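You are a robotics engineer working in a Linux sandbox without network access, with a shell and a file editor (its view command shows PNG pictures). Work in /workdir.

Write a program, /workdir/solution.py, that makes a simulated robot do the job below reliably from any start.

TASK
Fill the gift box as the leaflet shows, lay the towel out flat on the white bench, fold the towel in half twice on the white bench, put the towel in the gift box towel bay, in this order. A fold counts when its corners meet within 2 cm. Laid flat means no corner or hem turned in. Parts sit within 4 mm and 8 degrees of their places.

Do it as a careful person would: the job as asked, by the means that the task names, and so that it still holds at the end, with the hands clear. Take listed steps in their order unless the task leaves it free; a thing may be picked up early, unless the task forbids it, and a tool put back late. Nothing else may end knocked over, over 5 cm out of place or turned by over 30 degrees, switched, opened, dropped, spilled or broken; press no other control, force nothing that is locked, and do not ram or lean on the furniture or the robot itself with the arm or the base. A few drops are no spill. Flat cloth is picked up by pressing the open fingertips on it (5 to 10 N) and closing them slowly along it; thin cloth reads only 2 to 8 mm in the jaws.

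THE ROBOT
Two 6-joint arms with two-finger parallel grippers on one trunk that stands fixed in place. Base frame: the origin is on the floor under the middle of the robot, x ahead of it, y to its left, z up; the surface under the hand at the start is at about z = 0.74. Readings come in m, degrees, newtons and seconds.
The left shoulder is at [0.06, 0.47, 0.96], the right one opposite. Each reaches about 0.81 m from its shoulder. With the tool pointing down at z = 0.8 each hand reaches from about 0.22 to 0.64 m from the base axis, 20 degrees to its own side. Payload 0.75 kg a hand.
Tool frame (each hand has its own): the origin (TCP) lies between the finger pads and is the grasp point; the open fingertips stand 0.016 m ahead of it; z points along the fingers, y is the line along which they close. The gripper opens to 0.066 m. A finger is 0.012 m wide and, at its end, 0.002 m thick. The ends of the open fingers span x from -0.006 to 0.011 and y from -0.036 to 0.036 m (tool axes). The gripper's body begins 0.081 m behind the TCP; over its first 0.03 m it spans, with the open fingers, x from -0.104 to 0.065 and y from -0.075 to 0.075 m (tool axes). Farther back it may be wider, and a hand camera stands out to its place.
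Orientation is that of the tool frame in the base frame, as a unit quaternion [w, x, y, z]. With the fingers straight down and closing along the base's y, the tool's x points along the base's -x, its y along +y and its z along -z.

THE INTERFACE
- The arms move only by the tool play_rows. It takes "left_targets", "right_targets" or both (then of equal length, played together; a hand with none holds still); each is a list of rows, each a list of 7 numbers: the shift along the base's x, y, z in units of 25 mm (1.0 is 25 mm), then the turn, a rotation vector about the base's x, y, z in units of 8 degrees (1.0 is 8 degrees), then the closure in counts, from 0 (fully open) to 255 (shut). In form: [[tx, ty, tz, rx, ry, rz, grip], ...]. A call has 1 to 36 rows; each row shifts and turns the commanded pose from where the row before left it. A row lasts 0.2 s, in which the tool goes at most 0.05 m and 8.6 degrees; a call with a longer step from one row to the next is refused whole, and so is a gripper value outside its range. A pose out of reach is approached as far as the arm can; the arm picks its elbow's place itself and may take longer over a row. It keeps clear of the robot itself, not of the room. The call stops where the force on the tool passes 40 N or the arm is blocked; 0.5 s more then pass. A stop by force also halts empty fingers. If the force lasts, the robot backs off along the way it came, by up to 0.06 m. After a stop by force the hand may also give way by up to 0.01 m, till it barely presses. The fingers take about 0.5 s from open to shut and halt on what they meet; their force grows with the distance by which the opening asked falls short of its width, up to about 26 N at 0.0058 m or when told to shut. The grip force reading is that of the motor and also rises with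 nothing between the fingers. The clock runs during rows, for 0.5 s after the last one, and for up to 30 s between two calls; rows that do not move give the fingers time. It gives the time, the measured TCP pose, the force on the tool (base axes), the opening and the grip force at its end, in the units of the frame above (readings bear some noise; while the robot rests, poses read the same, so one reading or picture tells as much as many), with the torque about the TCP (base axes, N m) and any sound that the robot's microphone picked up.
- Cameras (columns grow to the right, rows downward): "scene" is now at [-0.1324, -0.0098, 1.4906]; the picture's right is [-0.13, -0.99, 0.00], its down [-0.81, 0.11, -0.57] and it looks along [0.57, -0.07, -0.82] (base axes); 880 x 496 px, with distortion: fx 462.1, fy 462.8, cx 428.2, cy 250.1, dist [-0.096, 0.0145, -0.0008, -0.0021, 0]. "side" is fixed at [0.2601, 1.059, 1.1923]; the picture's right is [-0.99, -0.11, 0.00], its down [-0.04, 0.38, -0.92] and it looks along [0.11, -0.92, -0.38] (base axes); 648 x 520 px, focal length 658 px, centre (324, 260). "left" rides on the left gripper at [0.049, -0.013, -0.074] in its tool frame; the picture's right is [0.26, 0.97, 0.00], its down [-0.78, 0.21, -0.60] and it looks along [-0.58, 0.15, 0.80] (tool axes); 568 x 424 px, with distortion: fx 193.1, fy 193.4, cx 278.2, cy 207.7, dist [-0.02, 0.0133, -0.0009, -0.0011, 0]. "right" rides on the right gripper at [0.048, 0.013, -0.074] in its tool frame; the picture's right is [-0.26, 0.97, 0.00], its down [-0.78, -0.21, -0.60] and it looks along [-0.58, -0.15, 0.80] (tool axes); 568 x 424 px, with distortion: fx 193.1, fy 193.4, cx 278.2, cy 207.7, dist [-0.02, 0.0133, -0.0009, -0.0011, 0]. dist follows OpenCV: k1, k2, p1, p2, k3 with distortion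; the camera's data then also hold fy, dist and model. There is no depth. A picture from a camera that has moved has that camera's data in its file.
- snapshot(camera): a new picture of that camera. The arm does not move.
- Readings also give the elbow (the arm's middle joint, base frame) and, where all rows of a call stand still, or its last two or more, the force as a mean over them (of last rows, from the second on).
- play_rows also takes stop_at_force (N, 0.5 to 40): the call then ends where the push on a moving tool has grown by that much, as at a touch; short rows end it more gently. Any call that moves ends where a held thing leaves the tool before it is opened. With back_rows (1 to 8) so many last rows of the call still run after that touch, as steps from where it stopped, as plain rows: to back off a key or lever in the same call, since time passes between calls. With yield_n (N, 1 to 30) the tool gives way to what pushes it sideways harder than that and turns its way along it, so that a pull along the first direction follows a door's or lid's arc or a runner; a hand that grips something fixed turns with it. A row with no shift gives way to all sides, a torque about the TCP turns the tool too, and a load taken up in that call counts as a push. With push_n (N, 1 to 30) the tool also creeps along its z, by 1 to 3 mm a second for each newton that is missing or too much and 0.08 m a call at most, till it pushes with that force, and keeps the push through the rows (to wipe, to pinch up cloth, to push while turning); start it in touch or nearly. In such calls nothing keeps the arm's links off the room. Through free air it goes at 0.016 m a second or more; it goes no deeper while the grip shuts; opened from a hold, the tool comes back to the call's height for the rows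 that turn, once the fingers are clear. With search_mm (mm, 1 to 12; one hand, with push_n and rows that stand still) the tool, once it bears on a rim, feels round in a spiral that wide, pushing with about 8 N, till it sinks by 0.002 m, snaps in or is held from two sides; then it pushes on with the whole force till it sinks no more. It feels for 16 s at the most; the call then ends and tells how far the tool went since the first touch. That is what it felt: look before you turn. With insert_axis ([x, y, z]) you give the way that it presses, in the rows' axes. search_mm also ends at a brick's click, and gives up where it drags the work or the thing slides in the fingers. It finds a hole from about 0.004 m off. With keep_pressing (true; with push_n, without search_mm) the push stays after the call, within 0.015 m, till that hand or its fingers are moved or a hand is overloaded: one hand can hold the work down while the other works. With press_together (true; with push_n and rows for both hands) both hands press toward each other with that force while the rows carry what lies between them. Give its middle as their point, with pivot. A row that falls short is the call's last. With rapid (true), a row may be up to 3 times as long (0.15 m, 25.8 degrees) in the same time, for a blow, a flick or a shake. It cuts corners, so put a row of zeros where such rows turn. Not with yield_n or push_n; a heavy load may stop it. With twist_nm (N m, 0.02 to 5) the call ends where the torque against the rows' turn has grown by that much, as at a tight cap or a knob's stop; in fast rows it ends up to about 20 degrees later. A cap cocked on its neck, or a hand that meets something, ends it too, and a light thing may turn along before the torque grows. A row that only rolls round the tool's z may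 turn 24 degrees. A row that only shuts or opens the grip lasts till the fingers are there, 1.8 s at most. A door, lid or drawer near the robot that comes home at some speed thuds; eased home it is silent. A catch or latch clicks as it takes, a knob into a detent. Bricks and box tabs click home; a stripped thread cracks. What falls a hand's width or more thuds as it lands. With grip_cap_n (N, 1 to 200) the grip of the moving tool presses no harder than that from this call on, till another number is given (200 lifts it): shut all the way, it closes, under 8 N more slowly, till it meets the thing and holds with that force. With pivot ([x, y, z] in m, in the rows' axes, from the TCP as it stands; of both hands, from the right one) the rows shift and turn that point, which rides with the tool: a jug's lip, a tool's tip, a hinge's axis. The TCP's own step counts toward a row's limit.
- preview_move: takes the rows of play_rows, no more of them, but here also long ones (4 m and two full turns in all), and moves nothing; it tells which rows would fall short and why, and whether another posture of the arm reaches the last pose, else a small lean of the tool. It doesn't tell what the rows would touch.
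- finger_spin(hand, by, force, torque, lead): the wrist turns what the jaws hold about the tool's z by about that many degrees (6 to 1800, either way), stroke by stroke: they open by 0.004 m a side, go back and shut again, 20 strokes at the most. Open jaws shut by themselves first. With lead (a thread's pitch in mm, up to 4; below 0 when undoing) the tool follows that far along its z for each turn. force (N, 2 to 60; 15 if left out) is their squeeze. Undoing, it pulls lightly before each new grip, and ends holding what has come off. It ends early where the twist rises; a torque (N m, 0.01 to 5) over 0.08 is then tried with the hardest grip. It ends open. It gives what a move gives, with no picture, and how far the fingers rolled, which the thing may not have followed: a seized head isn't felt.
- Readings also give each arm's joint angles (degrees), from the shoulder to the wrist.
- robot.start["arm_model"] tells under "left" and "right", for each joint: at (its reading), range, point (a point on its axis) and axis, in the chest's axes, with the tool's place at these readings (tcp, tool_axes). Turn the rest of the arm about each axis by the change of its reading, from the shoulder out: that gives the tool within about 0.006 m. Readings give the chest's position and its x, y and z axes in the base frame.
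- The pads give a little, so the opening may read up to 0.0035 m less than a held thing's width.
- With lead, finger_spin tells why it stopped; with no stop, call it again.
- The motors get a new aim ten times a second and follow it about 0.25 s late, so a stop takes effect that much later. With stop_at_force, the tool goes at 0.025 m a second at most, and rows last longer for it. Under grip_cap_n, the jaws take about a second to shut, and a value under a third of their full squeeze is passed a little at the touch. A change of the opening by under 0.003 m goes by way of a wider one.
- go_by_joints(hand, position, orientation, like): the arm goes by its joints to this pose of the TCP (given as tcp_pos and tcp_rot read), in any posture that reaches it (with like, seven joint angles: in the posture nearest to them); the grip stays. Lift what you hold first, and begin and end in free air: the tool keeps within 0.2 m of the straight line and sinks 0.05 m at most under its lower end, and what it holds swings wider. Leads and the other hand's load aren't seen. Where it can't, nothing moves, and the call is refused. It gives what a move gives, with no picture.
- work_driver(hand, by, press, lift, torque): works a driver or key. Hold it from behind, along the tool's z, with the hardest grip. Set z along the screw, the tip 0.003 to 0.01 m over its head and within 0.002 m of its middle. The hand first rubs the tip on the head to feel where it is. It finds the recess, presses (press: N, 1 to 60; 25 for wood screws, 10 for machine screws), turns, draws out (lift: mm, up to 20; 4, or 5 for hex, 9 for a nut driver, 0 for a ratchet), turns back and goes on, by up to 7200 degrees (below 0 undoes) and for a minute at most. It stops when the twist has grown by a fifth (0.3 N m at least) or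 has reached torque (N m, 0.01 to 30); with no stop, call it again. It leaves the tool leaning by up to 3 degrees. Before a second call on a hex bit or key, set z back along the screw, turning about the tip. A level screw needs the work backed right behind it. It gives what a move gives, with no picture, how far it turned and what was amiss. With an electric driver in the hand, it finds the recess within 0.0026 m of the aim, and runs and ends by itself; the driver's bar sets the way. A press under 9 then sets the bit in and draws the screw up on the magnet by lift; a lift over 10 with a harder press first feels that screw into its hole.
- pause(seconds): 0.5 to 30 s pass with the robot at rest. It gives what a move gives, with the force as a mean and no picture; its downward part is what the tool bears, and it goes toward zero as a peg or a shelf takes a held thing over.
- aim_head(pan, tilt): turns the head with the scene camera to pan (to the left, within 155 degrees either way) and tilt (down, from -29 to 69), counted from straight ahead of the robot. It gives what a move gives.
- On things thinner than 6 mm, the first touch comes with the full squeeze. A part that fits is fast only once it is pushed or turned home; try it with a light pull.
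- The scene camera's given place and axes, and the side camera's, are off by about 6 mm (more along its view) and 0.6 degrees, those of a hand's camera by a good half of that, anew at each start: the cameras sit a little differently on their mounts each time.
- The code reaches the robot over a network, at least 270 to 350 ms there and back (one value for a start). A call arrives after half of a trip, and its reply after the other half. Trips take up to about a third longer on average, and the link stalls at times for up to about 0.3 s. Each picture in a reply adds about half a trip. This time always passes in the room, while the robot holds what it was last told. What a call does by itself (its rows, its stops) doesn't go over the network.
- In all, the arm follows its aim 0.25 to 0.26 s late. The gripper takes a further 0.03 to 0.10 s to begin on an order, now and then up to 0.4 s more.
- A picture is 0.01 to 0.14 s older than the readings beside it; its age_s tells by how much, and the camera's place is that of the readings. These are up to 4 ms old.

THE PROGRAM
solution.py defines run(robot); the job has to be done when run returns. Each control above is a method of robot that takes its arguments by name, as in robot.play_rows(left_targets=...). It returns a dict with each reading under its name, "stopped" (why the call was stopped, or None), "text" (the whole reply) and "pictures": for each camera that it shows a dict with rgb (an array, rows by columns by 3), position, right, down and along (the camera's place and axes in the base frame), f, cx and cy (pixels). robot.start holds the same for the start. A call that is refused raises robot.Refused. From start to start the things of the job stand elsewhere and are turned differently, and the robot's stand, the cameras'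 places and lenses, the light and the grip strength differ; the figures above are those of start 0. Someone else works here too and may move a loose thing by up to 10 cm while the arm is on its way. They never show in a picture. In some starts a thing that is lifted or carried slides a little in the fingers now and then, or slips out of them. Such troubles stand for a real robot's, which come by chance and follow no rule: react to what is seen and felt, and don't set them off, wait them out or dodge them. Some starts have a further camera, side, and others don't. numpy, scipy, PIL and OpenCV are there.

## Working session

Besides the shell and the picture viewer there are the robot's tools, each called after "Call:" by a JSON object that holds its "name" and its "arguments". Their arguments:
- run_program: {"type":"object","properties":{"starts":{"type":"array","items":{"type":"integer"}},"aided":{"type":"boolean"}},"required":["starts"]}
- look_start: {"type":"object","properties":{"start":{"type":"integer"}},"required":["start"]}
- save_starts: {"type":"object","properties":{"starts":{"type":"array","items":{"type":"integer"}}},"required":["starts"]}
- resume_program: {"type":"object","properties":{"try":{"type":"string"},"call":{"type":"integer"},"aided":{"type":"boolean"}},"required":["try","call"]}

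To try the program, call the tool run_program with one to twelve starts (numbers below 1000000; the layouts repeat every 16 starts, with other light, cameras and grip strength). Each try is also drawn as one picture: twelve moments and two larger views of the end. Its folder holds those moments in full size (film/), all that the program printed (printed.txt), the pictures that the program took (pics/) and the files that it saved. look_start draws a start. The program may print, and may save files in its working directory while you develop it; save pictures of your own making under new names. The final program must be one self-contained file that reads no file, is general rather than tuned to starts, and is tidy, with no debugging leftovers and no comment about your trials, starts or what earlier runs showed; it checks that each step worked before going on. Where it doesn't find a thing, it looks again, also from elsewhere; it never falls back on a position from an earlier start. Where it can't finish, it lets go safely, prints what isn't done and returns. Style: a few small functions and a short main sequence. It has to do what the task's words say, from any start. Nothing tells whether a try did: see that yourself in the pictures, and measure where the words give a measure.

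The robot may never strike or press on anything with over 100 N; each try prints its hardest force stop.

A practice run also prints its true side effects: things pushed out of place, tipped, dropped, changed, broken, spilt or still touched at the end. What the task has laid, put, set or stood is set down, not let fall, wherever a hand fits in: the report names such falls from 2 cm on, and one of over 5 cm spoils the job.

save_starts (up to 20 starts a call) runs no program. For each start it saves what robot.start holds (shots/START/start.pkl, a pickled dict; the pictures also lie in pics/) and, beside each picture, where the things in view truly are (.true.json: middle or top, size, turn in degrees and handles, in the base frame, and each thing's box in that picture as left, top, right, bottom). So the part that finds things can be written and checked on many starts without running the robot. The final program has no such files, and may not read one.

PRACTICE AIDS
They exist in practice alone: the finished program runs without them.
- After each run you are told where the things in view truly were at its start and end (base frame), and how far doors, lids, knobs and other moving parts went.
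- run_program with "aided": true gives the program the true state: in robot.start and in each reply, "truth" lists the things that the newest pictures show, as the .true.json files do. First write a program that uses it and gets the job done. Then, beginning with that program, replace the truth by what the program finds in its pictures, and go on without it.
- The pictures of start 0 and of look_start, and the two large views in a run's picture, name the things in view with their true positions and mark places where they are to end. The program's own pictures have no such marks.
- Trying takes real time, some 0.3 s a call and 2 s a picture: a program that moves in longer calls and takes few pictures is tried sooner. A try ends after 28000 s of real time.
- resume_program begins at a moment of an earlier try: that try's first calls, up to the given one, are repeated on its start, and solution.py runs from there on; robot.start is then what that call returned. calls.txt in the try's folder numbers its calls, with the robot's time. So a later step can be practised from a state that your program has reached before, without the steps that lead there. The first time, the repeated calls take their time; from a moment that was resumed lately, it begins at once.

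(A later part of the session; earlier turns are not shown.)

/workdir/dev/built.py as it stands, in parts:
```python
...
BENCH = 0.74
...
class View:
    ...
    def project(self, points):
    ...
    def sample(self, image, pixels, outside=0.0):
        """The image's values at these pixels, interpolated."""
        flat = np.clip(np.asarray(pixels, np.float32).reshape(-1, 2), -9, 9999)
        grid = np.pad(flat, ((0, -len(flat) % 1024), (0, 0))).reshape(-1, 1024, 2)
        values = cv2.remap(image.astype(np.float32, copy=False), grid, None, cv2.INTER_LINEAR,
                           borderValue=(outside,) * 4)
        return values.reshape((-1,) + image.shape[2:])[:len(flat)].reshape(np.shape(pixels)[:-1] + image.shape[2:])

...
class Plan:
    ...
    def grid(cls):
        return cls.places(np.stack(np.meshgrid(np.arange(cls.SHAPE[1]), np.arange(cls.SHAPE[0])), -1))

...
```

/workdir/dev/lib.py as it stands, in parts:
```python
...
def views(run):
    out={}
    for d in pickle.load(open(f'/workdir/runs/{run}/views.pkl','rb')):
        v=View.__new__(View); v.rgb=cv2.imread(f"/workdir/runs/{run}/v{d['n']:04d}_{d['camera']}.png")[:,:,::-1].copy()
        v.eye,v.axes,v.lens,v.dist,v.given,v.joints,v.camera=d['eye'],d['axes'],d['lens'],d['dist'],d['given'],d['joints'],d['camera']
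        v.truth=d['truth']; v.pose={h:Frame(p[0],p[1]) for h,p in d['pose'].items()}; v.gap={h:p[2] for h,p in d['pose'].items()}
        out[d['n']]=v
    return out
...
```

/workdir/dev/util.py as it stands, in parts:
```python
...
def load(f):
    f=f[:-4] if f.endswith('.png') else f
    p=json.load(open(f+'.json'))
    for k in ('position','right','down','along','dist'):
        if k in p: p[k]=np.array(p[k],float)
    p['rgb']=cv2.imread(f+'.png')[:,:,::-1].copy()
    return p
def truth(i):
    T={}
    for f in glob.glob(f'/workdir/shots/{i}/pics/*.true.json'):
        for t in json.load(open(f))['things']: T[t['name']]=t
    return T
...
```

```bash
cd /workdir && cat > dev/t7.py <<'EOF'
from lib import *
import os
ims=[]
for run in sorted(glob.glob('/workdir/runs/0[12]*_start0')):
    if not os.path.exists(run+'/views.pkl'): continue
    for n,v in views(os.path.basename(run)).items():
        t=v.truth.get('towel')
        if v.camera=='scene' and t and 'own_corners' in t:
            c=np.array(t['own_corners'])
            d=max(np.linalg.norm(c[0]-c[2]),np.linalg.norm(c[1]-c[3])); e=min(np.linalg.norm(c[0]-c[2]),np.linalg.norm(c[1]-c[3]))
            if c[:,2].max()<0.8 and d>0.45 and e<0.35:
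                print(run,n,c.tolist(),t.get('lies_open'))
                g=np.stack(np.meshgrid(np.arange(0.6,0.2,-0.001),np.arange(0.5,-0.2,-0.001),[BENCH+0.004],indexing='ij'),-1)[:,:,0]
                im=v.sample(v.rgb,v.project(g)); ims.append(np.clip(im*1.5,0,255).astype(np.uint8))
cv2.imwrite('/workdir/v/a.png',grid([i[:,:,::-1] for i in ims[:4]],2))
EOF
cd dev && python3 t7.py
```

```text
/workdir/runs/018_start0 211 [[0.549, 0.436, 0.774], [0.41, 0.298, 0.749], [0.556, -0.086, 0.765], [0.421, 0.048, 0.743]] 0.54
/workdir/runs/018_start0 215 [[0.623, 0.423, 0.759], [0.41, 0.296, 0.749], [0.556, -0.087, 0.765], [0.419, 0.047, 0.743]] 0.6
/workdir/runs/023_start0 227 [[0.488, 0.38, 0.743], [0.284, 0.289, 0.743], [0.27, -0.08, 0.765], [0.349, 0.117, 0.743]] 0.52
/workdir/runs/023_start0 231 [[0.488, 0.38, 0.743], [0.284, 0.289, 0.743], [0.274, -0.077, 0.747], [0.349, 0.118, 0.743]] 0.53
/workdir/runs/024_start0 213 [[0.461, 0.416, 0.765], [0.298, 0.276, 0.749], [0.466, -0.106, 0.758], [0.308, 0.026, 0.743]] 0.59
/workdir/runs/024_start0 216 [[0.462, 0.416, 0.765], [0.298, 0.276, 0.749], [0.497, -0.1, 0.746], [0.308, 0.028, 0.743]] 0.6
```

View /workdir/v/a.png

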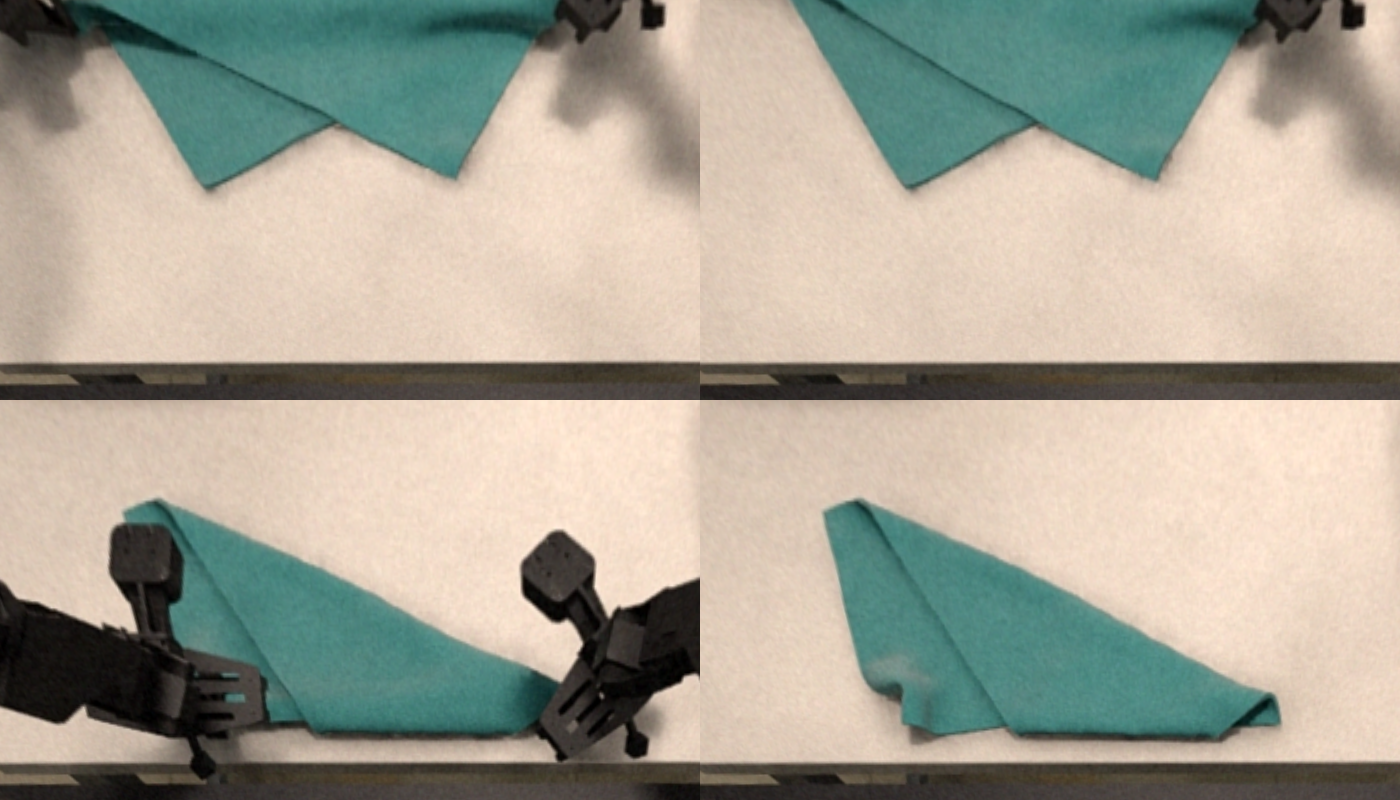

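```bash
cd /workdir && cat dev/layouts.py | head -30; ls shots | tr '\n' ' '; python3 - <<'EOF'
import json,glob
for s in range(16):
    f=glob.glob(f'/workdir/shots/{s}/pics/*scene.true.json')
    if not f: continue
    T=json.load(open(f[0])); T=T if isinstance(T,list) else T.get('things',T)
    D={t['name']:t for t in T}
    if s==0: print(D['white bench'], D['towel'], D['towel tray'])
    t=D.get('towel tray',{}); b=D['white bench']
    print(s, t.get('centre'), t.get('turn_deg', t.get('turn')), b.get('top'), b.get('size'), D.get('towel',{}).get('size'))
EOF
```

```text
import json,numpy as np,glob
for i in range(16):
    T={}
    for f in glob.glob(f'/workdir/shots/{i}/pics/*.true.json')+glob.glob(f'/workdir/runs/003_start{i}/pics/*.true.json'):
        T.update({t['name']:t for t in json.load(open(f))['things']})
    b=T['gift box']; a=np.radians(b['yaw']); R=np.array([[np.cos(a),-np.sin(a)],[np.sin(a),np.cos(a)]])
    cs=np.array(b['centre'][:2])+np.array([[1,1],[1,-1],[-1,-1],[-1,1]])*[.165,.133]@R.T
    cs=cs[np.argsort(-cs[:,1])[:2]]
    w=T.get('white bench',{}); top=w.get('top') or w.get('centre')
    bay=np.array(b['centre'][:2])+R@[-.07,0]; tr=T.get('towel tray',{})
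    print(i,'front',round(top[0]-0.345,3),'left',round(top[1]+0.595,3),'box',cs.round(2).tolist(),'yaw',b['yaw'],'bay',bay.round(2),'tray',tr.get('centre',[0,0])[:2],tr.get('yaw'))
0 1 10 11 12 13 14 15 2 3 4 5 6 7 8 9 {'name': 'white bench', 'top': [0.59, -0.08, 0.74], 'size': [1.19, 0.69], 'yaw': -90.0} {'name': 'towel', 'centre': [0.457, 0.279, 0.773], 'corners': [[0.366, 0.336, 0.751], [0.377, 0.206, 0.756], [0.6, 0.235, 0.757], [0.53, 0.325, 0.758]], 'top_z': 0.826, 'own_corners': [[0.359, 0.289, 0.747], [0.447, 0.339, 0.747], [0.6, 0.235, 0.757], [0.488, 0.351, 0.798]], 'lies_open': 0.23, 'box': [210, 187, 289, 289]} {'name': 'towel tray', 'centre': [0.476, 0.334, 0.751], 'size': [0.21, 0.27, 0.022], 'yaw': -75.0, 'tilt': 0, 'foot_top_z': [0.74, 0.762], 'box': [170, 181, 290, 313]}
0 [0.476, 0.334, 0.751] None [0.59, -0.08, 0.74] [1.19, 0.69] None
1 [0.537, 0.355, 0.751] None [0.59, -0.08, 0.74] [1.19, 0.69] None
2 None None [0.54, -0.03, 0.74] [1.19, 0.69] None
3 [0.439, 0.439, 0.751] None [0.59, 0.02, 0.74] [1.19, 0.69] None
4 [0.495, 0.35, 0.751] None [0.64, -0.03, 0.74] [1.19, 0.69] None
5 [0.507, 0.41, 0.751] None [0.59, 0.02, 0.74] [1.19, 0.69] None
6 [0.479, 0.483, 0.751] None [0.59, 0.12, 0.74] [1.19, 0.69] None
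7 [0.453, 0.45, 0.751] None [0.59, 0.07, 0.74] [1.19, 0.69] None
8 None None [0.59, -0.03, 0.74] [1.19, 0.69] None
9 [0.423, 0.477, 0.751] None [0.59, 0.07, 0.74] [1.19, 0.69] None
10 [0.421, 0.268, 0.751] None [0.54, -0.13, 0.74] [1.19, 0.69] None
11 [0.411, 0.288, 0.751] None [0.54, -0.13, 0.74] [1.19, 0.69] None
12 [0.528, 0.32, 0.751] None [0.59, -0.08, 0.74] [1.19, 0.69] None
13 [0.482, 0.356, 0.751] None [0.59, -0.03, 0.74] [1.19, 0.69] None
14 [0.502, 0.478, 0.751] None [0.64, 0.07, 0.74] [1.19, 0.69] None
15 None None [0.64, 0.07, 0.74] [1.19, 0.69] None
```

```bash
cd /workdir && python3 dev/layouts.py; python3 - <<'EOF'
import json,glob
for s in range(16):
    T={}
    for f in glob.glob(f'/workdir/shots/{s}/pics/*.true.json')+glob.glob(f'/workdir/runs/003_start{s}/pics/*.true.json'):
        T.update({t['name']:t for t in json.load(open(f))['things']})
    l=T.get('leaflet',{}); print(s,l.get('centre'),l.get('yaw'),l.get('size'),T.get('towel',{}).get('centre'), sorted(set(T)-{'leaflet','towel','towel tray','white bench','gift box','gift box towel bay','shampoo bottle','body wash bottle','lotion bottle','bath oil bottle','bath salt jar','hand cream jar','candle tin'}))
EOF
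```

```text
0 front 0.245 left 0.515 box [[0.6, -0.22], [0.27, -0.26]] yaw -173.0 bay [ 0.52 -0.36] tray [0.476, 0.334] -75.0
1 front 0.245 left 0.515 box [[0.57, -0.21], [0.31, -0.21]] yaw -90.0 bay [ 0.44 -0.3 ] tray [0.537, 0.355] -102.0
2 front 0.195 left 0.565 box [[0.33, -0.21], [0.59, -0.25]] yaw -99.0 bay [ 0.45 -0.32] tray [0, 0] None
3 front 0.245 left 0.615 box [[0.68, -0.21], [0.35, -0.25]] yaw -174.0 bay [ 0.6  -0.35] tray [0.439, 0.439] -112.0
4 front 0.295 left 0.565 box [[0.44, -0.08], [0.75, -0.19]] yaw -20.0 bay [ 0.49 -0.24] tray [0.495, 0.35] -102.0
5 front 0.245 left 0.615 box [[0.6, -0.12], [0.29, -0.23]] yaw 21.0 bay [ 0.43 -0.33] tray [0.507, 0.41] -83.0
6 front 0.245 left 0.715 box [[0.59, -0.12], [0.33, -0.2]] yaw 106.0 bay [ 0.52 -0.39] tray [0.479, 0.483] -96.0
7 front 0.245 left 0.665 box [[0.55, -0.09], [0.28, -0.1]] yaw -89.0 bay [ 0.42 -0.19] tray [0.453, 0.45] -75.0
8 front 0.245 left 0.565 box [[0.36, -0.23], [0.67, -0.33]] yaw -18.0 bay [ 0.4  -0.38] tray [0, 0] None
9 front 0.245 left 0.665 box [[0.43, -0.06], [0.66, -0.19]] yaw -119.0 bay [ 0.5  -0.21] tray [0.423, 0.477] -71.0
10 front 0.195 left 0.465 box [[0.3, -0.26], [0.62, -0.29]] yaw 175.0 bay [ 0.52 -0.41] tray [0.421, 0.268] -78.0
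11 front 0.195 left 0.465 box [[0.31, -0.38], [0.64, -0.4]] yaw 176.0 bay [ 0.54 -0.52] tray [0.411, 0.288] -85.0
12 front 0.245 left 0.515 box [[0.49, -0.23], [0.27, -0.37]] yaw 123.0 bay [ 0.51 -0.49] tray [0.528, 0.32] -107.0
13 front 0.245 left 0.565 box [[0.6, -0.21], [0.29, -0.31]] yaw -161.0 bay [ 0.56 -0.36] tray [0.482, 0.356] -86.0
14 front 0.295 left 0.665 box [[0.42, -0.11], [0.73, -0.21]] yaw -18.0 bay [ 0.46 -0.26] tray [0.502, 0.478] -96.0
15 front 0.295 left 0.665 box [[0.68, -0.1], [0.36, -0.13]] yaw -174.0 bay [ 0.6  -0.24] tray [0, 0] None
0 None None None [0.457, 0.279, 0.773] []
1 None None None [0.47, 0.262, 0.765] []
2 None None None [0.41, 0.329, 0.773] []
3 None None None [0.456, 0.381, 0.772] []
4 None None None [0.506, 0.329, 0.772] []
5 None None None [0.455, 0.38, 0.77] []
6 None None None [0.457, 0.479, 0.772] []
7 None None None [0.454, 0.43, 0.771] []
8 None None None [0.458, 0.329, 0.772] []
9 None None None [0.456, 0.431, 0.771] []
10 None None None [0.406, 0.232, 0.772] []
11 None None None [0.407, 0.231, 0.772] []
12 None None None [0.455, 0.28, 0.769] []
13 None None None [0.457, 0.33, 0.77] []
14 None None None [0.509, 0.432, 0.772] []
15 None None None [0.508, 0.431, 0.774] []
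```

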